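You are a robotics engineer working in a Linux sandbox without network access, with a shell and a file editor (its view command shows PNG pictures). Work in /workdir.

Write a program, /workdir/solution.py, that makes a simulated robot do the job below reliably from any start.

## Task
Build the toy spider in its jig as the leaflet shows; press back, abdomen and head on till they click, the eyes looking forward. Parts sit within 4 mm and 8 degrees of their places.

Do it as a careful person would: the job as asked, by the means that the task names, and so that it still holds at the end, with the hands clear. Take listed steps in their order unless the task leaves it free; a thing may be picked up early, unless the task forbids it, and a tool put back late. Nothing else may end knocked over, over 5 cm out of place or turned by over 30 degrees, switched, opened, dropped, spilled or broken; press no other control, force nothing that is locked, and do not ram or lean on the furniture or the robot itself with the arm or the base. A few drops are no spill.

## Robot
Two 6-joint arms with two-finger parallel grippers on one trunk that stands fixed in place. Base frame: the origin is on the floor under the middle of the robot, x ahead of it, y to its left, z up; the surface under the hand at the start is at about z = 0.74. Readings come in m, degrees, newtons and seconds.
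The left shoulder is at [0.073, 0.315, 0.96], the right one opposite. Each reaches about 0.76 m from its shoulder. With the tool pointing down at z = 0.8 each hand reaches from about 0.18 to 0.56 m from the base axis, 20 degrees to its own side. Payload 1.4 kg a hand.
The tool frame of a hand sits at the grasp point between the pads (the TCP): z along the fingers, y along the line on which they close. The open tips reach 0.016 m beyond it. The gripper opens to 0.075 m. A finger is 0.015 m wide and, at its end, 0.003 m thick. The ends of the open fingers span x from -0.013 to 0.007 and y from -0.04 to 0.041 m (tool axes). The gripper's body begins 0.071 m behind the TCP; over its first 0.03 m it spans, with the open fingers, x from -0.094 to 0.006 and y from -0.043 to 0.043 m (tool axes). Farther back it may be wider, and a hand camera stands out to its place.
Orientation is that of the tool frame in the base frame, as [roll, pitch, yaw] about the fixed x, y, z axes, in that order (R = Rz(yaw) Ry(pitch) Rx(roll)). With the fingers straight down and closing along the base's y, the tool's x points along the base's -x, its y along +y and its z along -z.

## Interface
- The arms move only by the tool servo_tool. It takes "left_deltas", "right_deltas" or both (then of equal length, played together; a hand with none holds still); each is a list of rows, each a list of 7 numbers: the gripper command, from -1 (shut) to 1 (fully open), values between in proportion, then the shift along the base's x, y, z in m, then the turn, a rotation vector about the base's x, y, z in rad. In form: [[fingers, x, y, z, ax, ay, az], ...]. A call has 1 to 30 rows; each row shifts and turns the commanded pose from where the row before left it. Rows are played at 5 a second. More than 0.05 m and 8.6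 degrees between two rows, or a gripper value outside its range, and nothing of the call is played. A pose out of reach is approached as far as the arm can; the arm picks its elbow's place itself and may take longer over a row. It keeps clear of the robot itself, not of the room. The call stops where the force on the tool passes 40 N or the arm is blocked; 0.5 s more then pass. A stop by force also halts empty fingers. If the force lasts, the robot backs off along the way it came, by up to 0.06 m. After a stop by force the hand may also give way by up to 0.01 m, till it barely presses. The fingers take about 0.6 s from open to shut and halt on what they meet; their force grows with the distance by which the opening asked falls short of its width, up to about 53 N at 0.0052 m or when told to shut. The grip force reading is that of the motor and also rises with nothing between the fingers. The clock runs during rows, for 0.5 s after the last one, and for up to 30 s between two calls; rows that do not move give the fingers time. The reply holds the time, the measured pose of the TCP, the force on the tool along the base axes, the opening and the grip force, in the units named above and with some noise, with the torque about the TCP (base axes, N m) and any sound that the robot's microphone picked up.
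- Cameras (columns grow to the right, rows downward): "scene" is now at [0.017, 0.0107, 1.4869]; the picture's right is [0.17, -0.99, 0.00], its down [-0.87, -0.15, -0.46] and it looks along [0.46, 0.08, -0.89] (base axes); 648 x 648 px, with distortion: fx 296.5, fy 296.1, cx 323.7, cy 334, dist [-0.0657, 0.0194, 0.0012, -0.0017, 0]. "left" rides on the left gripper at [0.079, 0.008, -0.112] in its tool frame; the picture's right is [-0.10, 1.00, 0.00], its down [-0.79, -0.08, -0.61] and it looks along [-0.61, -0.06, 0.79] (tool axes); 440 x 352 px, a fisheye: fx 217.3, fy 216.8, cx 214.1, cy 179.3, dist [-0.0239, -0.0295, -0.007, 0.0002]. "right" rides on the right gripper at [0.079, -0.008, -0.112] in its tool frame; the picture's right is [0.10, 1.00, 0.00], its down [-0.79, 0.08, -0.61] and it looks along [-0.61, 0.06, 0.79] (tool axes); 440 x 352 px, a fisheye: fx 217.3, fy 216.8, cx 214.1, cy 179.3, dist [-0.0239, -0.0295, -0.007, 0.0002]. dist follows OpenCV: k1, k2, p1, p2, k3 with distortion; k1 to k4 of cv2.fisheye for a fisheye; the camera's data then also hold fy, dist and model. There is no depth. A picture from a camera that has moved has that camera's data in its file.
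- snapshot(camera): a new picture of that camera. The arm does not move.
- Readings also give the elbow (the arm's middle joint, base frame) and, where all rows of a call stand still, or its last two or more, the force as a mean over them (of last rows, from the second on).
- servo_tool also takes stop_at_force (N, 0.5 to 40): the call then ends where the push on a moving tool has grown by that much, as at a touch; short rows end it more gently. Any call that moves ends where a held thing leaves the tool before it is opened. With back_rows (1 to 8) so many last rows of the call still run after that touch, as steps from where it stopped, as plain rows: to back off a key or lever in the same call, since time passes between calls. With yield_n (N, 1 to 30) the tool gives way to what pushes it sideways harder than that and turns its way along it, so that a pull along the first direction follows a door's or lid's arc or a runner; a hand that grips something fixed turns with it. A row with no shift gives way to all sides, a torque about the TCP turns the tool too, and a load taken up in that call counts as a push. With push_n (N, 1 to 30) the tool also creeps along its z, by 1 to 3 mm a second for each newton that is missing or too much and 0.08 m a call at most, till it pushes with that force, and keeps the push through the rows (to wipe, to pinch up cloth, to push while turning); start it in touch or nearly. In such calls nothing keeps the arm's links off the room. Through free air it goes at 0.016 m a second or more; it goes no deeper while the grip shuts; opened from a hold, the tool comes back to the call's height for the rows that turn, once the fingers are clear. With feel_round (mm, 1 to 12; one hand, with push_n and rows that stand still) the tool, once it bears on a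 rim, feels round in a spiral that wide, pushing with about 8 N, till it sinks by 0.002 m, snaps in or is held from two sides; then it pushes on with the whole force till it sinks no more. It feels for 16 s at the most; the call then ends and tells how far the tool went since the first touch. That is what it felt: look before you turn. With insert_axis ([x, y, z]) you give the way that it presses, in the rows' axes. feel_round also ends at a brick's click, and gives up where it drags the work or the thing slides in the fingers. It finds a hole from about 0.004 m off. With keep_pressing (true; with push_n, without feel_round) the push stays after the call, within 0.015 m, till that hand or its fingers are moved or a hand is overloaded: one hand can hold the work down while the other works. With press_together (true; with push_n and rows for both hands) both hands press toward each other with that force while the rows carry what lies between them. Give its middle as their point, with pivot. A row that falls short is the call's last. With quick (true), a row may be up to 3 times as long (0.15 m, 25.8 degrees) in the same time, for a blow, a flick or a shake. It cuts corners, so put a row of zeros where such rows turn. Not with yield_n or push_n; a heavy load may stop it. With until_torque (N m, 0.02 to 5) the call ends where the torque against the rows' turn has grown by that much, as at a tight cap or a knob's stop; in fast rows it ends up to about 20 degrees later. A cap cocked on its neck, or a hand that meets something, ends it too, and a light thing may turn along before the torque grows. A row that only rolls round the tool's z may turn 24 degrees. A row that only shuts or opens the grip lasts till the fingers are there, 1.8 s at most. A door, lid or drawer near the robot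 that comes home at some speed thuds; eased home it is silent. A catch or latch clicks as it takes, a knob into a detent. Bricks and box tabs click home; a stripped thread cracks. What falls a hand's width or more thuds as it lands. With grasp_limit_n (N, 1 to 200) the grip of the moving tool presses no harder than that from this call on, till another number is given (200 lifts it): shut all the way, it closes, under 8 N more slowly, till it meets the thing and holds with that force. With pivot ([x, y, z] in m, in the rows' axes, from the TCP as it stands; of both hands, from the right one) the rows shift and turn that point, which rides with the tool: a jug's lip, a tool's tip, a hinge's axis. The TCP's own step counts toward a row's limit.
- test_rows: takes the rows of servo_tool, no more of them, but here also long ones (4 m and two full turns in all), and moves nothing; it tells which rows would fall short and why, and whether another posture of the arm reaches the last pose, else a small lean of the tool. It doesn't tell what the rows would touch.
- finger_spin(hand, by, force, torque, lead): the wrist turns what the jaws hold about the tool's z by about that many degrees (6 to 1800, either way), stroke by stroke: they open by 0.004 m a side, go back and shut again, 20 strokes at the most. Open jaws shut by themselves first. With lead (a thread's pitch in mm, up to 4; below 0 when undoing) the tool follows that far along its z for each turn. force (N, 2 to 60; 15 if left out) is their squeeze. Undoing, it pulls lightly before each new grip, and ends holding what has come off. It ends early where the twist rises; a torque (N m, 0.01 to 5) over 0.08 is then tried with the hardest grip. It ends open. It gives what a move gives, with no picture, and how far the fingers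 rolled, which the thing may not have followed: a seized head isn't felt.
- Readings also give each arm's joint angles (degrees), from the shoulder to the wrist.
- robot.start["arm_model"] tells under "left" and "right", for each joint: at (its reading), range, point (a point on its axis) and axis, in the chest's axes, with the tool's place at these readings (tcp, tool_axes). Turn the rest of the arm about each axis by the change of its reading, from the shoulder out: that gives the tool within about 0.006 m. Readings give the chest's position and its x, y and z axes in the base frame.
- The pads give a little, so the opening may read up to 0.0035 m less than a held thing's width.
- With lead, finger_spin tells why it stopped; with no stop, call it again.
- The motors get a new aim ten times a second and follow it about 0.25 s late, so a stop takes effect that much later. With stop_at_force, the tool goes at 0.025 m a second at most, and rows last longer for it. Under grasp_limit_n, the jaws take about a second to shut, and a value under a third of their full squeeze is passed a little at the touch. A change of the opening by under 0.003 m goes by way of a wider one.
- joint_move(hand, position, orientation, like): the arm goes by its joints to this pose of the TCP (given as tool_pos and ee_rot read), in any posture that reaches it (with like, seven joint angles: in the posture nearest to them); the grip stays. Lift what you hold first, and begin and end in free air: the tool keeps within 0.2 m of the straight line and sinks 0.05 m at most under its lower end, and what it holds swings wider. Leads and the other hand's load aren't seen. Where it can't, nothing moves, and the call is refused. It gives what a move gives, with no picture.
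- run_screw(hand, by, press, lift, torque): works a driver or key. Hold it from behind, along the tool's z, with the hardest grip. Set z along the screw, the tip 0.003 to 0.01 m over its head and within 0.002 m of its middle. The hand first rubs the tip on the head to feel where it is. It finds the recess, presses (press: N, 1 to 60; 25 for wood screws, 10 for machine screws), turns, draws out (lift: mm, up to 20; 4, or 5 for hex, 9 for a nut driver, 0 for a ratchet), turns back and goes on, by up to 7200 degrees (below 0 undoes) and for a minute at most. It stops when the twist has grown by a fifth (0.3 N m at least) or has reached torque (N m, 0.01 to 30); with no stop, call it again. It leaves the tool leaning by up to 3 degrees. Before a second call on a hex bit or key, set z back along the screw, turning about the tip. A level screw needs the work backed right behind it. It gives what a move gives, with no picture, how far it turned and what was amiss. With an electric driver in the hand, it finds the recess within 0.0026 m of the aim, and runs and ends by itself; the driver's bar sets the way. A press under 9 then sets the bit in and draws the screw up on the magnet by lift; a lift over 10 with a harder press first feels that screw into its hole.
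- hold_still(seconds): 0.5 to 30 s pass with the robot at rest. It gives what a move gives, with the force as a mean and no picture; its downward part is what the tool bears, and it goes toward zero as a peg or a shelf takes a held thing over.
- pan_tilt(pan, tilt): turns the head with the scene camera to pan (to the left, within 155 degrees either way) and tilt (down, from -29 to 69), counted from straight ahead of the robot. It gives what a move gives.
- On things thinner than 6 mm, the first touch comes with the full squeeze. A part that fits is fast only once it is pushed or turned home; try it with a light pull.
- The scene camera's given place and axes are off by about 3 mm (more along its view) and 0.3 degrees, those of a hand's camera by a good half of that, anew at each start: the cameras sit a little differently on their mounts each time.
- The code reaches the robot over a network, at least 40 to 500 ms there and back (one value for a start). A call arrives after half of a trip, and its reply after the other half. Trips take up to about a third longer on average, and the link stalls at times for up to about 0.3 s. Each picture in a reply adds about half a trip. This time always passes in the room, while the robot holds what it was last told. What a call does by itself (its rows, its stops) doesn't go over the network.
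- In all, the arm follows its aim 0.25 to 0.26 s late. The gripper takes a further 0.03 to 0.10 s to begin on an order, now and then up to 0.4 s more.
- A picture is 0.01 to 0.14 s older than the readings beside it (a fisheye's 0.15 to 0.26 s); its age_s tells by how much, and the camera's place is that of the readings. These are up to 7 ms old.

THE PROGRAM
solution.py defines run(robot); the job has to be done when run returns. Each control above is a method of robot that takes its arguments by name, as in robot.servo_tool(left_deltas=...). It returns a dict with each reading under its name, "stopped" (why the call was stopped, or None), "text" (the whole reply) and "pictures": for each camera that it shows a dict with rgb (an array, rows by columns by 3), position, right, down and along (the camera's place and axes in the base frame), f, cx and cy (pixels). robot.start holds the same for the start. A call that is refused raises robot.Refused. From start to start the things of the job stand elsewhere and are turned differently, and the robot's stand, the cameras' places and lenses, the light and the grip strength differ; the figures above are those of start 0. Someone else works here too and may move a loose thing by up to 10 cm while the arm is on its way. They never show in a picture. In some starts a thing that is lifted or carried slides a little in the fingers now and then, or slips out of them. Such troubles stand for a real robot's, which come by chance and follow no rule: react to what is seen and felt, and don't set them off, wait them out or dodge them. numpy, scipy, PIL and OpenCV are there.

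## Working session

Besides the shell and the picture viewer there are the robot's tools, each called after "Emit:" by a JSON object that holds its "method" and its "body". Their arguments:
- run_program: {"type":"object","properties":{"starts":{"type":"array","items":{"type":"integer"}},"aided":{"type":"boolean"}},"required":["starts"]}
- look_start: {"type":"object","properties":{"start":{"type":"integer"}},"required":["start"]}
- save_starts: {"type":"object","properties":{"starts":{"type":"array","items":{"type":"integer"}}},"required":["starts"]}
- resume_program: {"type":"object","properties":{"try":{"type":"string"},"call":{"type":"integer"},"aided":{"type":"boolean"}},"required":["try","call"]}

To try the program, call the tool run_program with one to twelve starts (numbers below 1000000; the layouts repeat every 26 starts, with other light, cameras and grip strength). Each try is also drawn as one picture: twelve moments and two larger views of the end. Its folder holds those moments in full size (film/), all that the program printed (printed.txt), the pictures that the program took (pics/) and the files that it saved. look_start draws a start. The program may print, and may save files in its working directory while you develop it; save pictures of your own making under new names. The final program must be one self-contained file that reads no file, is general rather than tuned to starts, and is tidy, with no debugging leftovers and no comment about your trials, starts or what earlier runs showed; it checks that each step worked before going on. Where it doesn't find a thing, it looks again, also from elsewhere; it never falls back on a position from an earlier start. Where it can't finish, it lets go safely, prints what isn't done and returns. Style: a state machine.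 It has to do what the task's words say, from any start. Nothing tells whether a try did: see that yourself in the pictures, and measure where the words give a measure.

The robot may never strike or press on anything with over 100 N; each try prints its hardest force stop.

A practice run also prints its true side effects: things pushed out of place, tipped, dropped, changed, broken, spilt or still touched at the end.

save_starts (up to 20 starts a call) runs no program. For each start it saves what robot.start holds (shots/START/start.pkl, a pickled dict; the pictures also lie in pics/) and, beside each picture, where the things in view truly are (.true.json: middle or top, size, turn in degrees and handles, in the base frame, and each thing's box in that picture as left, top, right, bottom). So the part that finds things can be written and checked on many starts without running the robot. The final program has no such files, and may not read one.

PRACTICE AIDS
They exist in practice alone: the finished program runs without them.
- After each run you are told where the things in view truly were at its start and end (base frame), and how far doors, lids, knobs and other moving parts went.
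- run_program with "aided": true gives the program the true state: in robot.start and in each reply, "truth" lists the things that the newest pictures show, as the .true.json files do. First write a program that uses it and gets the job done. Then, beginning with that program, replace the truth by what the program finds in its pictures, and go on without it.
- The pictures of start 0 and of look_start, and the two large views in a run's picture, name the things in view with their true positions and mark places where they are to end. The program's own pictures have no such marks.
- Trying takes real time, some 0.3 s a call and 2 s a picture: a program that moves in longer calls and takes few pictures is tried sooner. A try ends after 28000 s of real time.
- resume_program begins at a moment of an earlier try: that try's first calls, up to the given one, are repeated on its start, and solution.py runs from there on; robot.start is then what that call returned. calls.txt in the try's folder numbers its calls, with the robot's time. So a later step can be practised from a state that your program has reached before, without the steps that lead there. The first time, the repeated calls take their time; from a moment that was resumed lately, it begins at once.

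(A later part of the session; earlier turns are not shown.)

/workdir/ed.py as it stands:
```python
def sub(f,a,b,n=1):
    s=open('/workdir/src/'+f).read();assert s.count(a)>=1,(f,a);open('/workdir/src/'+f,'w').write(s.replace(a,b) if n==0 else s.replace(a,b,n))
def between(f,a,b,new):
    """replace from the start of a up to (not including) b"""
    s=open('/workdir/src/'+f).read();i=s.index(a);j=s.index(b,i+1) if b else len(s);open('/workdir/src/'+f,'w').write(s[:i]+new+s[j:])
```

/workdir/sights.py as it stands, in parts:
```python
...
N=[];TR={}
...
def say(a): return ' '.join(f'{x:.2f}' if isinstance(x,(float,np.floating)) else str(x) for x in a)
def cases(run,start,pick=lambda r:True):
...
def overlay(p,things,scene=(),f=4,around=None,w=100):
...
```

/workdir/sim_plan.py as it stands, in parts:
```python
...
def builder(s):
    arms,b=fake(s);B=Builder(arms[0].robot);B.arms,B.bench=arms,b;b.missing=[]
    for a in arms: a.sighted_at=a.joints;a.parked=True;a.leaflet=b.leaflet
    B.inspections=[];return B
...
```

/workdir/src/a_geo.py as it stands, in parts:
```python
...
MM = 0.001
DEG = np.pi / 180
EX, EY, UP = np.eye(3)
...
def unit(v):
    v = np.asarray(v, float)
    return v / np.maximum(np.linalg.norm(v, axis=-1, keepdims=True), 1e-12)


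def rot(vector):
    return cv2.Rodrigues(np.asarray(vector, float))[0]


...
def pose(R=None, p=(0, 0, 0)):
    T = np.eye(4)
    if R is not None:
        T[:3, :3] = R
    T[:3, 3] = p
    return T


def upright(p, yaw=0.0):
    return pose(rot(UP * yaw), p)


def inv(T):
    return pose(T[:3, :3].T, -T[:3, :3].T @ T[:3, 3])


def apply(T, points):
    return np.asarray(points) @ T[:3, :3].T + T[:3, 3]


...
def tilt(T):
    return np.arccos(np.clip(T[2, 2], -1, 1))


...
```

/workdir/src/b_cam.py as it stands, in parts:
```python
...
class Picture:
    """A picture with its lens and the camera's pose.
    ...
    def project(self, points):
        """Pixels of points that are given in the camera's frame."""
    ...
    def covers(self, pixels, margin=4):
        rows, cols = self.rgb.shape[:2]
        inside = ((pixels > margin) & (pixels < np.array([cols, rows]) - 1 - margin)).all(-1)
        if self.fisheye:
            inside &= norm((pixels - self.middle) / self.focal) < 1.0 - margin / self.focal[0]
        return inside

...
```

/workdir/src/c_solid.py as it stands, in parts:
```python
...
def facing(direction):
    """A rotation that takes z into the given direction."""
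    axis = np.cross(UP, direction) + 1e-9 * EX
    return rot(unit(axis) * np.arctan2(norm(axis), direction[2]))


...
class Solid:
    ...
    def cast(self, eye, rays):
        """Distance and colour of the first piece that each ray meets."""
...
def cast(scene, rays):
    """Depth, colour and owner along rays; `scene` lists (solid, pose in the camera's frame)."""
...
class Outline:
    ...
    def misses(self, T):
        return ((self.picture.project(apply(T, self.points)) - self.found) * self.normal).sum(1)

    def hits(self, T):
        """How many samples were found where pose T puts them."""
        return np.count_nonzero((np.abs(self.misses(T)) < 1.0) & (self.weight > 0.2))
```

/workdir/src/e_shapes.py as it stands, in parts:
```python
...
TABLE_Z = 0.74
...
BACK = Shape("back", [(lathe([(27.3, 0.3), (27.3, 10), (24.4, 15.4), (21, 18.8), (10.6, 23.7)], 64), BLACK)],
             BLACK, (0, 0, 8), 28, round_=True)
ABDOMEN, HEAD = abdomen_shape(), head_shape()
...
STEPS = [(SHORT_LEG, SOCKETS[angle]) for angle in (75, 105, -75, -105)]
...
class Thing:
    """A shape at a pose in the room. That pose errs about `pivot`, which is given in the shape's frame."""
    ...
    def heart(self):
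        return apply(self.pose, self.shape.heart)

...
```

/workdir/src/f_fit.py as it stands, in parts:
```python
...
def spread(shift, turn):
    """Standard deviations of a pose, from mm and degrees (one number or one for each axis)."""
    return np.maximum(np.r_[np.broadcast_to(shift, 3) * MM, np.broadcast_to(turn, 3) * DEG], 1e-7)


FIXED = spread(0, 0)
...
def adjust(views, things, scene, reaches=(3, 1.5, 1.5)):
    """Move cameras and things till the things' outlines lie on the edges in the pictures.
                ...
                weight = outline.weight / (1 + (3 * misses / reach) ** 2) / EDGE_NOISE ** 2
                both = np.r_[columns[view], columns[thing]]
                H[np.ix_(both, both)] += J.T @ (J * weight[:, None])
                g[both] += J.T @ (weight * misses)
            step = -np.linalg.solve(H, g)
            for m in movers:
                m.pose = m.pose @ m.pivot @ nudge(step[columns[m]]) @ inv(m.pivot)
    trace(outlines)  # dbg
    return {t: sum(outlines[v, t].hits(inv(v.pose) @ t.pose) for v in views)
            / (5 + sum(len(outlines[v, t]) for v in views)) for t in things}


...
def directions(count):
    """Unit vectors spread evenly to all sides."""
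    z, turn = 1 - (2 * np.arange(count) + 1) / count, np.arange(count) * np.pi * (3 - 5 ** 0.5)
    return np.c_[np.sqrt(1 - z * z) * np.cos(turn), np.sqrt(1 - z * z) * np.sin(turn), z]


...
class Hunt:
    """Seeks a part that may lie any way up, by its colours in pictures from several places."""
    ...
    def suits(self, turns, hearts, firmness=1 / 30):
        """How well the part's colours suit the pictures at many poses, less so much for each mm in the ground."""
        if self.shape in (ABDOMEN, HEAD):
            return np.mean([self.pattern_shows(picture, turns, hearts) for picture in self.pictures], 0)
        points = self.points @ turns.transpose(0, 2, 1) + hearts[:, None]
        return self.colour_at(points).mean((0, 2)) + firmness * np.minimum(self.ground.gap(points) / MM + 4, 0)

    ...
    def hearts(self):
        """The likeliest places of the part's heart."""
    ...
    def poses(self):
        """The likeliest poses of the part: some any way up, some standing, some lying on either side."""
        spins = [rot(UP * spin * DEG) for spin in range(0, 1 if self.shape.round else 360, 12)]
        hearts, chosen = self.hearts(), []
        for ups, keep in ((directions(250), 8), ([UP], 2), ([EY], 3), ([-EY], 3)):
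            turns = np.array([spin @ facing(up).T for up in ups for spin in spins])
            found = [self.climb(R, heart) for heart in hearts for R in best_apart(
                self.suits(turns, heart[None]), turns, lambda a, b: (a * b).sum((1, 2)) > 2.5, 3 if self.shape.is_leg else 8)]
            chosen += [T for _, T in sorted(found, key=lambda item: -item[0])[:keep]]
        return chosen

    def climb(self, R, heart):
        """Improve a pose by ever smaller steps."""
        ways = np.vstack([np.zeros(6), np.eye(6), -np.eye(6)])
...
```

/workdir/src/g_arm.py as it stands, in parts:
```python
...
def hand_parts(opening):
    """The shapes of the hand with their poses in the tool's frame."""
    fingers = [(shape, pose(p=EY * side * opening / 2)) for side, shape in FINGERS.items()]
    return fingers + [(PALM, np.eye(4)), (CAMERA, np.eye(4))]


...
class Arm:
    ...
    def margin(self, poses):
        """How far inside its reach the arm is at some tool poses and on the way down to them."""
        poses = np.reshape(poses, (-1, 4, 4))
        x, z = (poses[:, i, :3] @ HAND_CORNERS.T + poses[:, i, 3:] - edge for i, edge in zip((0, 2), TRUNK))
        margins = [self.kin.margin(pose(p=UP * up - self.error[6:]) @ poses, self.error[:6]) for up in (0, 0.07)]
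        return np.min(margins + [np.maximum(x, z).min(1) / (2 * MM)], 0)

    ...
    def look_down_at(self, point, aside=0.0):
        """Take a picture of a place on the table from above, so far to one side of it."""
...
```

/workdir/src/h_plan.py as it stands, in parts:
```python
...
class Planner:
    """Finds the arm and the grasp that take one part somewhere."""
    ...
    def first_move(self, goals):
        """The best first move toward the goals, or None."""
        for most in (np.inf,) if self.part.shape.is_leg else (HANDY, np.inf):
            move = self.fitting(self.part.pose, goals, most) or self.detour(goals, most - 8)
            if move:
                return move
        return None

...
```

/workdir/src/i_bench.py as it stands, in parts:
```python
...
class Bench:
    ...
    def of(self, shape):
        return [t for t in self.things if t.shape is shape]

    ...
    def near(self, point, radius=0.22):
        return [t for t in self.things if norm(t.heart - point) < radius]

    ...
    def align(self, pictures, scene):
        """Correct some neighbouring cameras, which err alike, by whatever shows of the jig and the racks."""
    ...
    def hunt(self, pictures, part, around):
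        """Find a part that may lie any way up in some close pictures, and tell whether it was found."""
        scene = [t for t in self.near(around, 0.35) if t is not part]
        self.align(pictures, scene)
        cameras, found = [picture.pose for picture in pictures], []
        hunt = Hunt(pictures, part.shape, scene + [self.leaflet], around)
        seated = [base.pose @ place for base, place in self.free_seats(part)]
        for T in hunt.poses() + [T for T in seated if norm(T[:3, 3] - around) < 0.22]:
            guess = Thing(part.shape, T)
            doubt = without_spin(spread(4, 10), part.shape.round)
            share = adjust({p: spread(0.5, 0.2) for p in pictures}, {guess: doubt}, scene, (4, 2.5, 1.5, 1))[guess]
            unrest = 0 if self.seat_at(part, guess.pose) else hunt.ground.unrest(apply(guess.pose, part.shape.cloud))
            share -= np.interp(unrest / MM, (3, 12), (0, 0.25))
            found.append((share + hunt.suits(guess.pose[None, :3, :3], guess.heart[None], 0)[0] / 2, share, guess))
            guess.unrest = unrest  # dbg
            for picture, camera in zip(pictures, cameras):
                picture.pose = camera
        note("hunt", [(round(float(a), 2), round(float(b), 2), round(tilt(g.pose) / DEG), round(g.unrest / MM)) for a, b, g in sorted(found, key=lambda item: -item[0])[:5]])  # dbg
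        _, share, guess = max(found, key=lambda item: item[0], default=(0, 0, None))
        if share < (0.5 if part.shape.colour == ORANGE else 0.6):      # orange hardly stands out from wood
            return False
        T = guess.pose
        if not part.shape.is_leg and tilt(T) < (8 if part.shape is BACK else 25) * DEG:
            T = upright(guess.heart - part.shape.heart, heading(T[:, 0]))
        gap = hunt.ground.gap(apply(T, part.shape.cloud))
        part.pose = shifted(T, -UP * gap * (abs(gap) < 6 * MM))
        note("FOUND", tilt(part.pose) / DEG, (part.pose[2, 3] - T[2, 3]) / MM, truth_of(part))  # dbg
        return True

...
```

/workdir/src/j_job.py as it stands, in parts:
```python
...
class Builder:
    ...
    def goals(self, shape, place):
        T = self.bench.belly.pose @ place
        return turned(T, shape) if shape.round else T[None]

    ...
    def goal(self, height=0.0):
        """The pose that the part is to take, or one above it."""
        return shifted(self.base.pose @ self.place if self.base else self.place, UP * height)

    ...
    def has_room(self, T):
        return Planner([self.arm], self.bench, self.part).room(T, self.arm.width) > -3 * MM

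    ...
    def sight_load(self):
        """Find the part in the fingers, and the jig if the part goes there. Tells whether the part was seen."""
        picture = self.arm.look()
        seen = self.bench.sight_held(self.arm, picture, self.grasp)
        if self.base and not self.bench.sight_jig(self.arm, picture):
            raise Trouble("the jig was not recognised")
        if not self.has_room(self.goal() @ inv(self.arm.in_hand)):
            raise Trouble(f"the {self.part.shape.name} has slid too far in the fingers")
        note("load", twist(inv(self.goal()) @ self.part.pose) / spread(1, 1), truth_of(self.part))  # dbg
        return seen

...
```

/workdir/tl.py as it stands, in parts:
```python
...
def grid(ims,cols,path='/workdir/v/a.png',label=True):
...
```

```bash
cd /workdir && for s in 3 9 18; do echo "== $s"; n=$(grep -n "DROP head" runs/024_start$s/notes.txt | head -1| cut -d: -f1); sed -n "$n,\$p" runs/024_start$s/notes.txt | grep "FOUND\|=====\|TROUBLE\|lifted\|held\|loose" | awk '{k=$3; if(k=="held" && last=="TROUBLE") next; if(k=="TROUBLE"&&last=="TROUBLE") next; last=k; print}' | sed 's/\[[^]]*\] part/ /' | cut -c1-130; done
```

```text
== 3
c172 p41 TROUBLE drop head
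c184 p44 FOUND 0.00 -0.55 TRUE d[-1.7 -6.1 -0.6] z0.756 dyaw -102 tilt 97
c186 p44 ===== head right True 19 34.00 44.99
c190 p45 loose 0.55 head   [  -3.2    0.5    0.    -0.    -0.  -160. ] TRUE d[ 1.5 -6.6 -0.6] z0.756 dyaw 58 tilt 97
c193 p45 ===== head left False 17 34.00 25.00
c196 p46 loose 0.57 head   [-0.4  3.5  0.   0.   0.  -9.8] TRUE d[  2.  -10.1  -0.6] z0.756 dyaw 68 tilt 97
c198 p47 loose 0.43 head   [ 1.8 -2.6  0.   0.   0.  -2.9] TRUE d[ 0.1 -7.5 -0.6] z0.756 dyaw 71 tilt 97
c198 p47 TROUBLE the head is not seen where it was
c211 p50 FOUND 0.00 0.51 TRUE d[-1.4 -5.7 -0.6] z0.756 dyaw -82 tilt 97
c213 p50 ===== head right True 16 34.00 34.99
c217 p51 loose 0.61 head   [-3.1  1.6  0.   0.   0.  95. ] TRUE d[ 1.7 -7.4 -0.6] z0.756 dyaw -177 tilt 97
c220 p51 ===== head left True 33 34.00 40.00
c223 p52 loose 0.66 head   [ -2.4   1.9   0.    0.    0.  -85. ] TRUE d[ 4.1 -9.2 -0.6] z0.756 dyaw -92 tilt 97
c225 p52 ===== head right True 18 34.00 44.99
c229 p53 loose 0.27 head   [11.1 -3.1  0.   0.   0.   2.7] TRUE d[-6.9 -6.2 -0.6] z0.756 dyaw -95 tilt 97
c229 p53 TROUBLE the head is not seen where it was
c242 p56 FOUND 0.00 -3.16 TRUE d[ 1.3 -7.6 -0.6] z0.756 dyaw -83 tilt 97
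c244 p56 ===== head right True 25 34.00 44.99
c248 p57 loose 0.62 head   [   0.5   -0.6    0.    -0.    -0.  -155. ] TRUE d[ 0.8 -7.  -0.6] z0.756 dyaw 72 tilt 97
c251 p57 ===== head left False 16 34.00 25.00
c254 p58 loose 0.57 head   [3.3 2.1 0.  0.  0.  5. ] TRUE d[-2.4 -9.1 -0.6] z0.756 dyaw 67 tilt 97
c256 p59 loose 0.44 head   [ 0.5 -2.8  0.   0.   0.   5. ] TRUE d[-2.9 -6.3 -0.6] z0.756 dyaw 62 tilt 97
c256 p59 TROUBLE the head is not seen where it was
c269 p62 FOUND 26.24 1.22 TRUE d[ 0.8 -7.9 -3.3] z0.756 dyaw -81 tilt 97
c269 p62 ===== head left False 33 34.00 26.24
c272 p63 loose 0.63 head   [1.4 2.1 0.1 0.  0.  8.6] TRUE d[-1.3 -9.2 -3.3] z0.756 dyaw -90 tilt 97
c274 p64 loose 0.60 head   [-0.7 -2.3  0.1  0.   0.  13. ] TRUE d[-1.9 -5.8 -3.4] z0.756 dyaw -103 tilt 97
c274 p64 TROUBLE the head does not lie as was thought
c278 p64 ===== head right False 29 34.00 19.68
c282 p65 loose 0.49 head   [-1.8 -3.2  0.1  0.1  0.1 10.5] TRUE d[-1.4 -2.  -3.5] z0.756 dyaw -113 tilt 97
c284 p66 loose 0.38 head   [  4.2 -10.5   0.    0.1   0.1  -1.1] TRUE d[-5.4  8.5 -3.6] z0.756 dyaw -112 tilt 97
c284 p66 TROUBLE the head is not seen where it was
c298 p69 FOUND 0.00 -2.10 TRUE d[ 1.5 -8.1 -0.6] z0.756 dyaw -86 tilt 97
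c300 p69 ===== head right True 39 34.00 56.99
c304 p70 loose 0.48 head   [ 0.4  1.   0.   0.   0.  35. ] TRUE d[ 1.1 -9.1 -0.6] z0.756 dyaw -121 tilt 97
c304 p70 ===== head right False 37 34.00 57.00
c307 p71 loose 0.53 head   [ 2.6 -4.6  0.   0.   0.  45. ] TRUE d[-1.5 -4.5 -0.6] z0.756 dyaw -166 tilt 97
c310 p71 ===== head left True 23 34.00 30.00
c313 p72 loose 0.60 head   [ -3.    6.7   0.    0.    0.  115. ] TRUE d[  1.4 -11.2  -0.6] z0.756 dyaw 79 tilt 97
c313 p72 ===== head left False 18 34.00 20.00
c316 p73 loose 0.54 head   [ 4.4 -2.   0.   0.   0.  20. ] TRUE d[-2.9 -9.2 -0.6] z0.756 dyaw 59 tilt 97
c316 p73 ===== head left False 19 34.00 25.00
c319 p74 loose 0.62 head   [-4.8  0.7  0.   0.   0.  -1.5] TRUE d[ 1.9 -9.9 -0.6] z0.756 dyaw 60 tilt 97
c321 p75 loose 0.46 head   [  1.7  -2.6   0.    0.    0.  -11.3] TRUE d[ 0.1 -7.3 -0.6] z0.756 dyaw 71 tilt 97
c326 p76 held 0.58 [  2.7  -0.6   0.3   0.3 -24.2   0.5] 35.90
c326 p76 lifted TRUE d[-1.1 -7.5 -1.5] z0.776 dyaw 75 tilt 96
c329 p77 held 0.57 [  3.4  -0.5  -0.2   0.7 -27.2   0.3] 35.90
c329 p77 TROUBLE the head has slid too far in the fingers
c371 p83 FOUND 93.91 0.73 TRUE d[-1.5 -3.3 -0.3] z0.757 dyaw 90 tilt 91
c371 p83 ===== head right False 42 34.00 53.99
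c374 p84 loose 0.74 head   [-1.2  0.6 -0.  -0.  -0.   2.4] TRUE d[ 0.3 -3.6 -0.2] z0.757 dyaw 88 tilt 91
c376 p85 loose 0.68 head   [ 0.1 -0.6 -0.1 -0.  -0.  -0.7] TRUE d[-0.  -3.1 -0.1] z0.757 dyaw 88 tilt 91
c381 p86 held 0.57 [-0.3 -0.  -1.2  0.5  0.9 -0.6] 32.80
c381 p86 lifted TRUE d[ 0.1 -3.2  0.7] z0.776 dyaw 89 tilt 91
c384 p87 held 0.60 [ 0.7  0.2 -2.9  0.6 -2.7 -0.4] 32.80
c406 p90 FOUND 0.00 3.60 TRUE d[-2.  -1.4 -0.6] z0.756 dyaw -1 tilt 0
c406 p90 ===== head left True 5 34.00 20.00
c409 p91 loose 0.96 head   [-1.5  0.5  0.   0.   0.  -0.8] TRUE d[-0.5 -1.9 -0.6] z0.756 dyaw 0 tilt 0
c411 p92 loose 0.89 head   [ 0.2 -0.4  0.   0.   0.   0.1] TRUE d[-0.7 -1.4 -0.6] z0.756 dyaw 0 tilt 0
c415 p93 held 0.95 [-0.5 -0.1 -2.2 -1.  -0.  -0.1] 32.50
c415 p93 lifted TRUE d[-0.7 -2.2 -1.5] z0.775 dyaw 0 tilt 0
c418 p94 held 0.91 [-0.   0.2 -2.8 -2.3  1.  -0.6] 32.50
c420 p95 held 0.81 [ 0.1  0.2 -2.9 -2.2  1.4 -0.9] 32.50
== 9
c170 p41 TROUBLE drop head
c182 p44 FOUND 168.18 2.12 TRUE d[ 0.6 -1.  -1. ] z0.756 dyaw 133 tilt 166
c185 p44 ===== head left False 8 34.00 15.00
c189 p45 loose 0.85 head   [-1.3 -4.8  0.1 -0.1  0.   4. ] TRUE d[ 1.9  4.  -1.1] z0.756 dyaw 129 tilt 166
c191 p46 loose 0.72 head   [ 0.6 -1.  -0.1 -0.1 -0.1 11. ] TRUE d[ 1.   5.7 -1. ] z0.756 dyaw 118 tilt 166
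c196 p47 held 0.70 [-0.3 -0.2 -0.8  0.9 -2.4 -0.7] 33.70
c196 p47 lifted TRUE d[ 1.3  5.9 -2.8] z0.774 dyaw 118 tilt 167
c199 p48 held 0.32 [-3.6  0.2 -0.6  1.2 -4.  -0.9] 32.50
c220 p51 FOUND 162.14 2.66 TRUE d[ 0.1 -1.  -0.8] z0.756 dyaw -63 tilt 163
c223 p51 ===== head left False 32 34.00 42.73
c226 p52 loose 0.87 head   [-6.4 -2.3  0.  -0.  -0.   0. ] TRUE d[ 6.5  1.3 -0.9] z0.756 dyaw -63 tilt 163
c228 p53 loose 0.88 head   [ 1.6 -1.1 -0.  -0.   0.  -4.3] TRUE d[ 4.8  2.8 -0.9] z0.756 dyaw -59 tilt 163
c233 p54 held 0.76 [ 0.3  0.3 -2.4  0.1 -0.5  0.2] 32.80
c233 p54 lifted TRUE d[ 4.3  3.2 -2. ] z0.775 dyaw -59 tilt 164
c237 p55 held 0.91 [ 1.2  0.4 -3.1  0.4 -2.4 -0.3] 32.80
c237 p55 TROUBLE the head has slid too far in the fingers
c289 p61 FOUND 101.32 4.34 TRUE d[-0.4  2.  -1.2] z0.756 dyaw 110 tilt 97
c291 p61 ===== head right False 44 34.00 44.32
c294 p62 loose 0.91 head   [-1.1  1.8 -0.  -0.  -0.  -1. ] TRUE d[ 1.   0.1 -1.2] z0.756 dyaw 111 tilt 97
c296 p63 loose 0.69 head   [ 0.1  0.3  0.3 -0.  -0.   1.5] TRUE d[ 0.5 -0.  -1.5] z0.756 dyaw 109 tilt 97
c301 p64 held 0.81 [-0.2  0.1 -2.8  0.8 -1.5  0.1] 32.60
c301 p64 lifted TRUE d[ 1.   1.4 -2. ] z0.779 dyaw 112 tilt 97
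c305 p65 held 0.95 [-1.   0.2 -2.6  1.4  1.2 -0.3] 32.60
c325 p68 FOUND 0.00 3.64 TRUE d[-0.2 -1.  -0.6] z0.756 dyaw -3 tilt 0
c328 p68 ===== head left True 5 34.00 15.00
c332 p69 loose 0.98 head   [-3.9 -2.9  0.   0.   0.  -4.2] TRUE d[ 3.7  1.9 -0.6] z0.756 dyaw 1 tilt 0
c334 p70 loose 0.84 head   [ 0.6 -2.2  0.   0.   0.   0.3] TRUE d[ 3.   4.1 -0.6] z0.756 dyaw 1 tilt 0
c339 p71 held 0.94 [ 0.7  0.2  0.3  0.6 -0.6 -0.2] 32.80
c339 p71 lifted TRUE d[ 2.4  5.1 -1.6] z0.775 dyaw 1 tilt 1
c342 p72 held 0.91 [ 1.   0.3  0.2 -0.2  0.5 -0.3] 32.80
c344 p73 held 0.91 [ 0.3  0.2  1.5 -0.1  1.6 -0.3] 32.80
== 18
c185 p44 TROUBLE drop head
c198 p47 FOUND 57.17 0.91 TRUE d[-3.3  3.  -0.7] z0.757 dyaw 115 tilt 91
c198 p47 ===== head right False 19 34.00 38.57
c201 p48 loose 0.61 head   [-5.  -4.5  0.2  0.   0.  15.4] TRUE d[-2.   6.6 -0.9] z0.757 dyaw 100 tilt 91
c201 p48 ===== head right False 21 34.00 38.60
c204 p49 loose 0.62 head   [ 0.3 -1.8  0.1  0.   0.   2.2] TRUE d[-2.8  8.2 -1.1] z0.757 dyaw 97 tilt 91
c206 p50 loose 0.48 head   [ 0.1 -1.9  0.  -0.  -0.   7.8] TRUE d[-4.5  9.1 -1.1] z0.757 dyaw 90 tilt 91
c212 p51 held 0.51 [-1.9 -1.  -0.6 -0.1 -0.3 -0.1] 31.00
c212 p51 lifted TRUE d[-4.1  8.1 -0.7] z0.777 dyaw 94 tilt 92
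c215 p52 held 0.47 [-3.1 -0.8  1.3  0.  -0.9 -0. ] 31.00
c233 p55 FOUND 165.35 5.94 TRUE d[-1.6  1.  -1. ] z0.756 dyaw 177 tilt 166
c233 p55 ===== head right False 34 34.00 55.63
c236 p56 loose 0.81 head   [-3.2  2.1 -0.1 -0.1  0.   1.9] TRUE d[ 1.7 -1.  -0.9] z0.756 dyaw 175 tilt 166
c238 p57 loose 0.71 head   [ 0.  -0.8 -0.1 -0.2 -0.1  0.5] TRUE d[ 1.8 -0.2 -0.7] z0.756 dyaw 175 tilt 166
c242 p58 held 0.76 [ 0.3 -0.   1.  -0.   5.4  0.5] 32.90
c242 p58 lifted TRUE d[2.  0.1 0.1] z0.775 dyaw 176 tilt 167
c245 p59 held 0.71 [-0.7 -0.1  2.2 -0.4  2.9  0. ] 32.90
c245 p59 TROUBLE the head has slid too far in the fingers
c300 p64 FOUND 58.96 3.03 TRUE d[-0.2  1.9  0.6] z0.758 dyaw 35 tilt 59
c300 p64 ===== head right False 19 34.00 49.27
c303 p65 loose 0.98 head   [-1.5  1.8 -0.   0.   0.1  1.1] TRUE d[1.6 0.2 0.6] z0.758 dyaw 34 tilt 59
c305 p66 loose 0.98 head   [-0.  -1.   0.  -0.  -0.   0.3] TRUE d[1.7 1.3 0.6] z0.758 dyaw 34 tilt 59
c309 p67 held 0.98 [ 1.1  0.5  0.3  1.7 -0.   0.5] 33.80
c309 p67 lifted TRUE d[ 1.7  1.3 -0.9] z0.777 dyaw 33 tilt 59
c312 p68 held 0.67 [ 0.3  0.5  0.7  2.2 -2.3  0.3] 33.80
c331 p71 FOUND 0.00 4.77 TRUE d[-0.5  1.8 -0.6] z0.756 dyaw -1 tilt 0
c331 p71 ===== head right True 5 34.00 20.00
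c334 p72 loose 0.97 head   [-0.2  0.5  0.   0.   0.  -0.9] TRUE d[-0.3  1.3 -0.6] z0.756 dyaw -1 tilt 0
c336 p73 loose 0.91 head   [-1.9  0.5  0.   0.   0.  -0.1] TRUE d[ 1.6  0.8 -0.6] z0.756 dyaw -0 tilt 0
c342 p74 held 0.95 [-0.7  0.1 -0.2  0.3 -2.   0.8] 32.40
c342 p74 lifted TRUE d[ 2.2 -1.2 -1.4] z0.775 dyaw -1 tilt 0
c345 p75 held 0.95 [ 0.3  0.  -1.3  1.2 -0.4  0.3] 32.40
c347 p76 held 0.83 [ 0.4 -0.  -1.3  1.7  0.3  0.5] 32.40
```

```bash
cd /workdir && cat t15.py; cat > t23.py <<'E'
from sights import *
ims=[]
for a in sys.argv[1:]:
    run,s,pn=map(int,a.split(':'))
    for r,b,arm,ps,t in cases(run,s,lambda r:r['k']=='hunt' and r['p']==pn):
        b.hunt(ps,t,r['rest'][0]);print(a,*[say(n) for n in N[1:]])
        for p in ps:
            ims.append(overlay(p,[],[],6,t.heart,60))
grid(ims,4)
E
python3 t23.py 24:3:44 24:3:50 24:15:40 24:18:47
```

```text
"""t15.py RUNS: re-run hunts of round parts, compare tilt"""
from sights import *
import multiprocessing as mp,re
def one(a):
    out=[]
    for r,b,arm,ps,t in cases(*a,lambda r:r['k']=='hunt' and r['name'] in('abdomen','head')):
        t0=time.time();ok=b.hunt(ps,t,r['rest'][0]);l=[x for x in r['truth'] or [] if x['name'].endswith(t.shape.name)]
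        h=[x for x in N if x[0]=='hunt'][0][1]
        out.append(f"p{r['p']}{t.shape.name[0]} {tilt(t.pose)/DEG if ok else -1:.0f}/{l[0]['tilt'] if l else '-'} s{h[0][1] if h else 0} {time.time()-t0:.0f}s;")
    return a,' '.join(out)
for o in mp.Pool(2).imap(one,runs(*sys.argv[1:])): print(*o)
24:3:44 hunt [(0.98, 0.94, 12, 1), (0.97, 0.93, 12, 1), (0.97, 0.93, 12, 1), (0.96, 0.93, 24, 3), (0.94, 0.91, 9, 1)] FOUND 0.00 -0.55 TRUE d[-1.7 -6.1 -0.6] z0.756 dyaw -102 tilt 97
24:3:50 hunt [(0.99, 0.96, 24, 3), (0.98, 0.95, 24, 3), (0.94, 0.9, 17, 2), (0.94, 0.89, 17, 3), (0.92, 0.87, 20, 1)] FOUND 0.00 0.51 TRUE d[-1.4 -5.7 -0.6] z0.756 dyaw -82 tilt 97
24:15:40 hunt [(0.92, 0.88, 33, 1), (0.91, 0.87, 33, 0), (0.91, 0.87, 22, 2), (0.88, 0.84, 24, 1), (0.86, 0.81, 17, 3)] FOUND 33.09 -0.32 TRUE d[ 0.5 -1.  -2.3] z0.757 dyaw 166 tilt 90
24:18:47 hunt [(0.97, 0.94, 57, 1), (0.97, 0.92, 22, 2), (0.96, 0.94, 55, 1), (0.96, 0.92, 17, 3), (0.93, 0.9, 72, 2)] FOUND 57.17 0.91 TRUE d[-3.3  3.  -0.7] z0.757 dyaw 115 tilt 91
```

View /workdir/v/a.png

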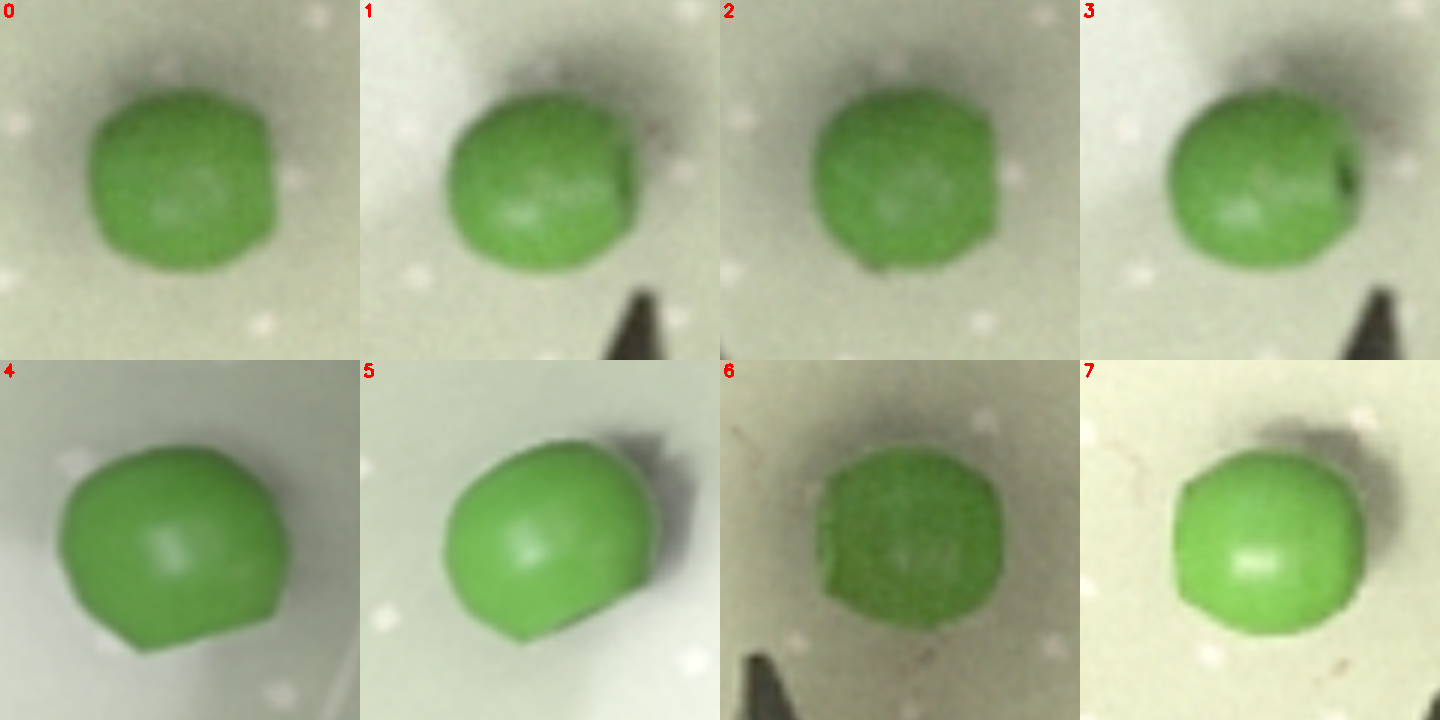

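```bash
cd /workdir && python3 t15.py 24 > /tmp/before.txt; python3 - <<'E'
from ed import *
sub('f_fit.py','''some any way up, some standing, some lying on either side."""''','''some any way up, some standing, some lying on a side or face down."""''')
sub('f_fit.py','''([EY], 3), ([-EY], 3)):''','''([EY], 3), ([-EY], 3), ([-EX], 16 * (self.shape is HEAD))):''')
sub('i_bench.py','(8 if part.shape is BACK else 25)','(25 if part.shape is HEAD else 8)')
E
python3 t15.py 24 > /tmp/after.txt; grep -v "(24, 21)" /tmp/before.txt | sed 's/ [0-9]*s;/;/g'; echo; sed 's/ [0-9]*s;/;/g' /tmp/after.txt | cut -c1-400
```

```text
Still running in the background as job /tmp/bash_jobs.1000/5fb656b606ff (pid 9347).
```

```bash
cat /tmp/bash_jobs.1000/5fb656b606ff/stdout /tmp/bash_jobs.1000/5fb656b606ff/stderr; grep -o "h [0-9-]*/[0-9-]* s[0-9.]* [0-9]*s" /tmp/after.txt | awk '{print $4}' | tr '\n' ' '
```

```text
(24, 0) p24a 0/0 s0.8; p36h 0/0 s0.94;
(24, 12) p24a 105/105 s0.79; p31a 0/0 s0.83; p44h 121/119 s0.92; p51h 0/0 s0.98;
(24, 15) p24a 0/0 s0.86; p36h -1/90 s0; p38h -1/90 s0.07; p40h 33/90 s0.88; p42h -1/90 s0; p44h -1/90 s0.04; p46h -1/90 s0.05; p48h -1/90 s0.0; p50h 0/90 s0.92; p52h -1/90 s0; p54h -1/90 s0; p56h -1/90 s0; p58h -1/90 s0.01; p60h -1/90 s0; p62h -1/90 s0;
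(24, 18) p25a 129/0 s0.81; p30a 0/0 s0.82; p47h 57/91 s0.94; p55h 165/166 s0.89; p64h 59/59 s0.99; p71h 0/0 s0.92;
(24, 3) p24a 0/0 s0.82; p44h 0/97 s0.94; p50h 0/97 s0.96; p56h 0/97 s0.94; p62h 26/97 s0.93; p69h 0/97 s0.89; p83h 94/91 s0.98; p90h 0/0 s0.96;
(24, 6) p24a 85/85 s0.85; p34a 0/0 s0.77; p46h 44/47 s0.91; p53h 0/0 s0.89;
(24, 9) p22a 0/0 s0.8; p28a 0/0 s0.91; p44h 168/166 s0.99; p51h 162/163 s0.98; p61h 101/97 s0.87; p68h 0/0 s0.92;

(24, 0) p24a 0/0 s0.8; p36h 0/0 s0.94;
(24, 12) p24a 105/105 s0.79; p31a 0/0 s0.83; p44h 121/119 s0.92; p51h 0/0 s0.98;
(24, 15) p24a 0/0 s0.86; p36h -1/90 s0; p38h -1/90 s0.07; p40h 33/90 s0.88; p42h -1/90 s0; p44h -1/90 s0.04; p46h -1/90 s0.05; p48h -1/90 s0.0; p50h 0/90 s0.92; p52h -1/90 s0; p54h -1/90 s0; p56h -1/90 s0; p58h -1/90 s0.01; p60h -1/90 s0; p62h -1/90 s0;
(24, 18) p25a 129/0 s0.81; p30a 0/0 s0.82; p47h 57/91 s0.94; p55h 165/166 s0.89; p64h 59/59 s0.99; p71h 0/0 s0.92;
(24, 21) p31a 23/23 s0.9; p35a 24/23 s0.89; p39a 23/23 s0.88; p43a 24/23 s0.89; p47a 23/23 s0.86; p51a 24/23 s0.9; p55a 24/23 s0.88; p59a 23/23 s0.88; p63a 24/23 s0.91; p67a 23/23 s0.87; p71a 24/23 s0.89; p75a 23/23 s0.88; p89a 24/23 s0.9; p94a 24/23 s0.89; p98a 24/23 s0.88; p102a 24/23 s0.88; p106a 24/23 s0.88; p110a 23/23 s0.89; p114a 23/23 s0.89;
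(24, 3) p24a 0/0 s0.82; p44h 0/97 s0.94; p50h 0/97 s0.96; p56h 0/97 s0.94; p62h 103/97 s0.96; p69h 0/97 s0.89; p83h 94/91 s0.98; p90h 0/0 s0.96;
(24, 6) p24a 85/85 s0.85; p34a 0/0 s0.77; p46h 44/47 s0.91; p53h 0/0 s0.89;
(24, 9) p22a 0/0 s0.8; p28a 0/0 s0.91; p44h 168/166 s0.99; p51h 162/163 s0.98; p61h 101/97 s0.87; p68h 0/0 s0.92;
17s 17s 19s 4s 5s 19s 4s 6s 4s 4s 16s 4s 4s 4s 3s 3s 3s 16s 21s 21s 23s 21s 21s 22s 18s 21s 25s 23s 21s 23s 23s 13s 11s 11s 
```

```bash
cd /workdir && cat > t24.py <<'E'
from sights import *
import multiprocessing as mp
def one(a):
    run,s,pn=map(int,a.split(':'));out=[]
    for r,b,arm,ps,t in cases(run,s,lambda r:r['k']=='hunt' and r['p']==pn):
        around=r['rest'][0];scene=[x for x in b.near(around,.35) if x is not t];b.align(ps,scene);cams=[p.pose for p in ps]
        H=Hunt(ps,t.shape,scene+[b.leaflet],around);h=H.hearts()[0]
        seeds=[('d',pose(R,h-R@HEAD.heart)) for R in [rot(UP*k*30*DEG)@facing(-EX).T for k in range(12)]]+[('p',T) for T in H.poses()[:16]]
        res=[]
        for k,T in seeds:
            g=Thing(HEAD,T);sh=adjust({p: spread(0.5, 0.2) for p in ps},{g:spread(4,10)},scene,(4,2.5,1.5,1))[g]
            m=np.concatenate([np.minimum(np.abs(o.misses(inv(v.pose)@g.pose))+(o.weight<.2),1) for (v,_),o in dev.LAST.items()])
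            su=H.suits(g.pose[None,:3,:3],g.heart[None],0)[0]
            res.append((round(1-(m**2).mean()**.5+su/2,2),k,round(sh,2),round(su,2),round(1-m.mean(),2),round(tilt(g.pose)/DEG)))
            for p,c in zip(ps,cams):p.pose=c
        l=[x for x in r['truth'] or [] if x['name'].endswith('head')]
        f=lambda k:[tuple(map(lambda z:z if isinstance(z,(str,int)) else float(z),x)) for x in sorted(res)[::-1] if x[1]==k][:2]
        return a,l[0]['tilt'],f('d'),f('p')
for o in mp.Pool(2).imap(one,sys.argv[1:]): print(*o)
E
python3 t24.py 24:3:44 24:3:50 24:3:56 24:3:69 24:15:40 24:15:50 24:18:47 24:0:36 24:3:90 24:6:53 24:9:68 24:18:71
```

```text
24:3:44 97 [(0.66, 'd', 0.96, -0.02, 0.74, 97), (0.64, 'd', 0.96, -0.03, 0.73, 98)] [(0.59, 'p', 0.91, 0.04, 0.69, 74), (0.59, 'p', 0.9, 0.04, 0.69, 75)]
24:3:50 97 [(0.63, 'd', 0.97, 0.0, 0.71, 99), (0.6, 'd', 0.96, 0.0, 0.69, 100)] [(0.6, 'p', 0.96, 0.06, 0.67, 24), (0.59, 'p', 0.95, 0.06, 0.67, 24)]
24:3:56 97 [(0.65, 'd', 0.96, 0.01, 0.73, 101), (0.64, 'd', 0.94, 0.01, 0.72, 102)] [(0.58, 'p', 0.94, 0.07, 0.66, 23), (0.58, 'p', 0.94, 0.07, 0.66, 23)]
24:3:69 97 [(0.62, 'd', 0.96, 0.01, 0.7, 102), (0.62, 'd', 0.92, 0.01, 0.72, 102)] [(0.56, 'p', 0.89, 0.07, 0.64, 24), (0.56, 'p', 0.89, 0.03, 0.65, 75)]
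24:15:40 90 [(0.67, 'd', 0.96, -0.02, 0.76, 92), (0.52, 'd', 0.96, -0.02, 0.63, 92)] [(0.55, 'p', 0.88, 0.1, 0.61, 33), (0.55, 'p', 0.87, 0.09, 0.61, 33)]
24:15:50 90 [(0.69, 'd', 0.99, -0.0, 0.76, 91), (0.58, 'd', 0.98, -0.0, 0.67, 86)] [(0.62, 'p', 0.95, 0.06, 0.67, 21), (0.62, 'p', 0.95, 0.06, 0.67, 20)]
24:18:47 91 [(0.66, 'd', 0.96, -0.02, 0.76, 94), (0.54, 'd', 0.96, -0.02, 0.63, 97)] [(0.58, 'p', 0.94, 0.04, 0.65, 55), (0.58, 'p', 0.92, 0.1, 0.63, 13)]
24:0:36 0 [(0.56, 'd', 0.88, -0.01, 0.69, 61), (0.5, 'd', 0.83, -0.01, 0.64, 57)] [(0.93, 'p', 0.95, 0.62, 0.7, 2), (0.93, 'p', 0.95, 0.62, 0.7, 2)]
24:3:90 0 [(0.51, 'd', 0.82, -0.0, 0.65, 60), (0.5, 'd', 0.8, -0.0, 0.64, 60)] [(0.84, 'p', 0.98, 0.41, 0.72, 1), (0.84, 'p', 0.98, 0.41, 0.72, 1)]
24:6:53 0 [(0.48, 'd', 0.8, -0.0, 0.61, 64), (0.39, 'd', 0.7, 0.0, 0.52, 69)] [(0.77, 'p', 0.94, 0.27, 0.73, 5), (0.77, 'p', 0.94, 0.27, 0.73, 5)]
24:9:68 0 [(0.61, 'd', 0.93, 0.0, 0.72, 63), (0.59, 'd', 0.94, 0.0, 0.7, 64)] [(0.74, 'p', 0.97, 0.07, 0.78, 7), (0.73, 'p', 0.97, 0.07, 0.78, 7)]
24:18:71 0 [(0.53, 'd', 0.82, 0.0, 0.67, 61), (0.45, 'd', 0.78, 0.05, 0.55, 89)] [(0.99, 'p', 0.98, 0.56, 0.78, 3), (0.99, 'p', 0.98, 0.56, 0.78, 3)]
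```

```bash
cd /workdir && python3 - <<'E'
from ed import *
sub('f_fit.py','''([EY], 3), ([-EY], 3), ([-EX], 16 * (self.shape is HEAD))):''','''([EY], 3), ([-EY], 3)):''')
sub('f_fit.py','''[:keep]]
        return chosen
''','''[:keep]]
        if self.shape is HEAD:      # face down, only its outline tells how it is turned
            chosen += [pose(R, heart - R @ HEAD.heart) for heart in hearts[:1] for R in spins[::2] @ facing(-EX).T]
        return chosen
''')
sub('c_solid.py','''    def hits(self, T):
        """How many samples were found where pose T puts them."""
        return np.count_nonzero((np.abs(self.misses(T)) < 1.0) & (self.weight > 0.2))''','''    def hits(self, T, within):
        """How many samples were found within so many pixels of where pose T puts them."""
        return np.count_nonzero((np.abs(self.misses(T)) < within) & (self.weight > 0.2))''')
sub('f_fit.py','hits(inv(v.pose) @ t.pose)','hits(inv(v.pose) @ t.pose, min(1, *reaches))')
sub('i_bench.py','''            found.append((share + hunt.suits(guess.pose[None, :3, :3], guess.heart[None], 0)[0] / 2, share, guess))
''','''            exact = part.shape is HEAD and adjust({p: FIXED for p in pictures}, {guess: doubt}, scene, (0.5,))[guess]
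            found.append((share + exact + hunt.suits(guess.pose[None, :3, :3], guess.heart[None], 0)[0] / 2, share, guess))
''')
sub('j_job.py','if not self.has_room(self.goal() @ inv(self.arm.in_hand)):','if not self.has_room(self.goal(0 if self.base else 5 * MM) @ inv(self.arm.in_hand)):')
E
sed -e "s/r\['name'\] in('abdomen','head')/r['name']=='head' and r['result']/" t15.py > t15h.py; timeout 560 python3 t15h.py 24 21 | sed 's/ [0-9]*s;/;/g'
```

```text
(24, 0) p36h 0/0 s0.94;
(24, 12) p44h 121/119 s0.92; p51h 0/0 s0.98;
(24, 15) p40h 92/90 s0.96; p50h 91/90 s0.98;
(24, 18) p47h 94/91 s0.96; p55h 165/166 s0.89; p64h 59/59 s0.99; p71h 0/0 s0.92;
(24, 21) 
(24, 3) p44h 94/97 s0.89; p50h 0/97 s0.96; p56h 103/97 s0.95; p62h 102/97 s0.97; p69h 103/97 s0.96; p83h 94/91 s0.98; p90h 0/0 s0.96;
(24, 6) p46h 44/47 s0.91; p53h 0/0 s0.89;
(24, 9) p44h 168/166 s0.99; p51h 162/163 s0.97; p61h 101/97 s0.87; p68h 0/0 s0.92;
(21, 0) p171h 118/119 s0.96; p176h 117/119 s0.94; p183h 93/90 s0.92; p190h 123/119 s0.86;
(21, 11) 
(21, 13) 
(21, 9) 
```

```bash
cd /workdir && cat plan_test.py | head -40
```

```text
from study import *
import types
def fake(s):
    W,K=world(s);st=pickle.load(open(f'shots/{s}/start.pkl','rb'))
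    arms=[Arm(types.SimpleNamespace(start=st),h) for h in HANDS]
    b=Bench();b.belly,b.jig=W['jig'];p=Picture(st['pictures']['scene'])
    t=b.leaflet=Thing(LEAFLET,shifted(b.jig.pose,EX*.2))
    snap_to(p,[t],[],motions_about(t.heart,np.outer(steps(10,2)*DEG,UP),box(steps(.09,.006),steps(.2,.008),(0,))),2.0)
    b.things=W['jig']+list(W['racks'].values())+list(W['round'].values())+W['legs'][1]+W['legs'][-1]
    return arms,b
def desc(m,start=None):
    if not m: return '-----'
    g=m.grasp;T=m.goal@g.pose;k={14:'r',12:'F',6:'S'}.get(round(g.width*1000),'')
    return f"{m.arm.name[0].upper()}{k}{np.arccos(-T[2,2])/DEG:.0f}/{min(m.arm.margin(T)[0],m.arm.margin(m.part.pose@g.pose)[0]):.0f}"
from scipy.optimize import linear_sum_assignment
PG=((BACK,upright((0,0,.029))),(ABDOMEN,upright((.06,0,.018))),(HEAD,upright((-.053,0,.018),np.pi)))
if __name__=='__main__':
  for s in range(26):
    arms,b=fake(s);out=[];t0=time.time();early=[]
    ghosts=[Thing(SHORT_LEG if abs(a) in(75,105) else LONG_LEG,b.belly.pose@T) for a,T in SOCKETS.items()]
    for sh,P in PG:
        t=b.of(sh)[0];G=turned(b.belly.pose@P,sh);keep=b.things;b.things=keep+ghosts;pl=Planner(arms,b,t);b.things=keep
        if not pl.move(t.pose,G):
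            m=Planner(arms,b,t).detour(G if sh.round else G[:1]);early.append(sh.name+desc(m))
            if m: t.pose=m.goal;early.append(str(m.goal[:2,3]))
        ghosts.append(Thing(sh,G[0]))
    for sh,A in((SHORT_LEG,[75,105,-75,-105]),(LONG_LEG,[-45,-135,45,135])):
      while A:
        ms=[[Planner(arms,b,t).move(t.pose,[b.belly.pose@SOCKETS[a]]) for t in b.of(sh) if not t.base] for a in A]
        m=ms[0][linear_sum_assignment([[x.cost if x else 500 for x in r] for r in ms])[1][0]];out.append(desc(m));A.pop(0)
        if m: m.part.pose=m.goal;m.part.base=b.belly
    for sh,P in PG:
        t=b.of(sh)[0];G=b.belly.pose@P;G=turned(G,sh) if sh.round else [G];pl=Planner(arms,b,t);m=pl.move(t.pose,G);r='|'
        if not m:
            m=pl.detour(G);r+=desc(m)+'>'
            if m: t.pose=m.goal;m=pl.move(t.pose,G)
        out.append(r+desc(m));t.pose=G[0]
    print(f'{s:2d}',*[f'{o:7s}' for o in out],*early,round(time.time()-t0))
```

```bash
cd /workdir && cat > t25.py <<'E'
from sim_plan import *
B=builder(15);b=B.bench
def view(arm,pt):
    got=[]
    arm.travel=lambda *a:None;arm.settle=lambda T:got.append(T);arm.look=lambda:None
    pic=Picture(arm.robot.start['pictures'][arm.name]);ok=0
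    for a in(-.04,.04):
        arm.look_down_at(pt,a);T=got[-1];q=apply(inv(T@arm.mount),pt+directions(12)*.02)
        hid=cast([(s.solid,inv(arm.mount)@X) for s,X in hand_parts(.01)[:3]],unit(q))[2]>=0
        ok+=pic.covers(pic.project(q),12).all() and arm.margin(T)[0]>0 and hid.mean()<.3
    return ok
for x in(.19,.21,.24,.28,.33,.7,.75):
    row=[]
    for y in np.arange(-.45,.06,.05):
        t=b.of(HEAD)[0];t.pose=upright((x,y,TABLE_Z),1.0)
        m=Planner(B.arms,b,t).first_move(B.goals(*STEPS[-1])) if len(sys.argv)<2 else None
        row.append((m.arm.name[0] if m else '-')+''.join(str(view(a,t.heart)) for a in B.arms))
    print(x,*row,flush=True)
E
timeout 500 python3 t25.py
```

```text
0.19 r12 r10 r20 r20 r21 r21 r22 r22 r22 r22 r12
0.21 r22 r11 r01 r20 l21 l21 l21 l22 l22 l22 r22
0.24 r02 r22 l02 l12 l12 l22 l22 l12 l22 l22 l22
0.28 r12 r22 r12 r12 r22 l22 l22 l22 l22 l22 l22
0.33 r12 r12 r22 r22 r22 r22 l22 l22 l22 l22 l22
0.7 r12 r12 r12 r12 r12 r22 r22 r22 r22 l22 l22
0.75 r02 r12 r12 r12 -12 -22 -22 -22 -22 -22 -22
```

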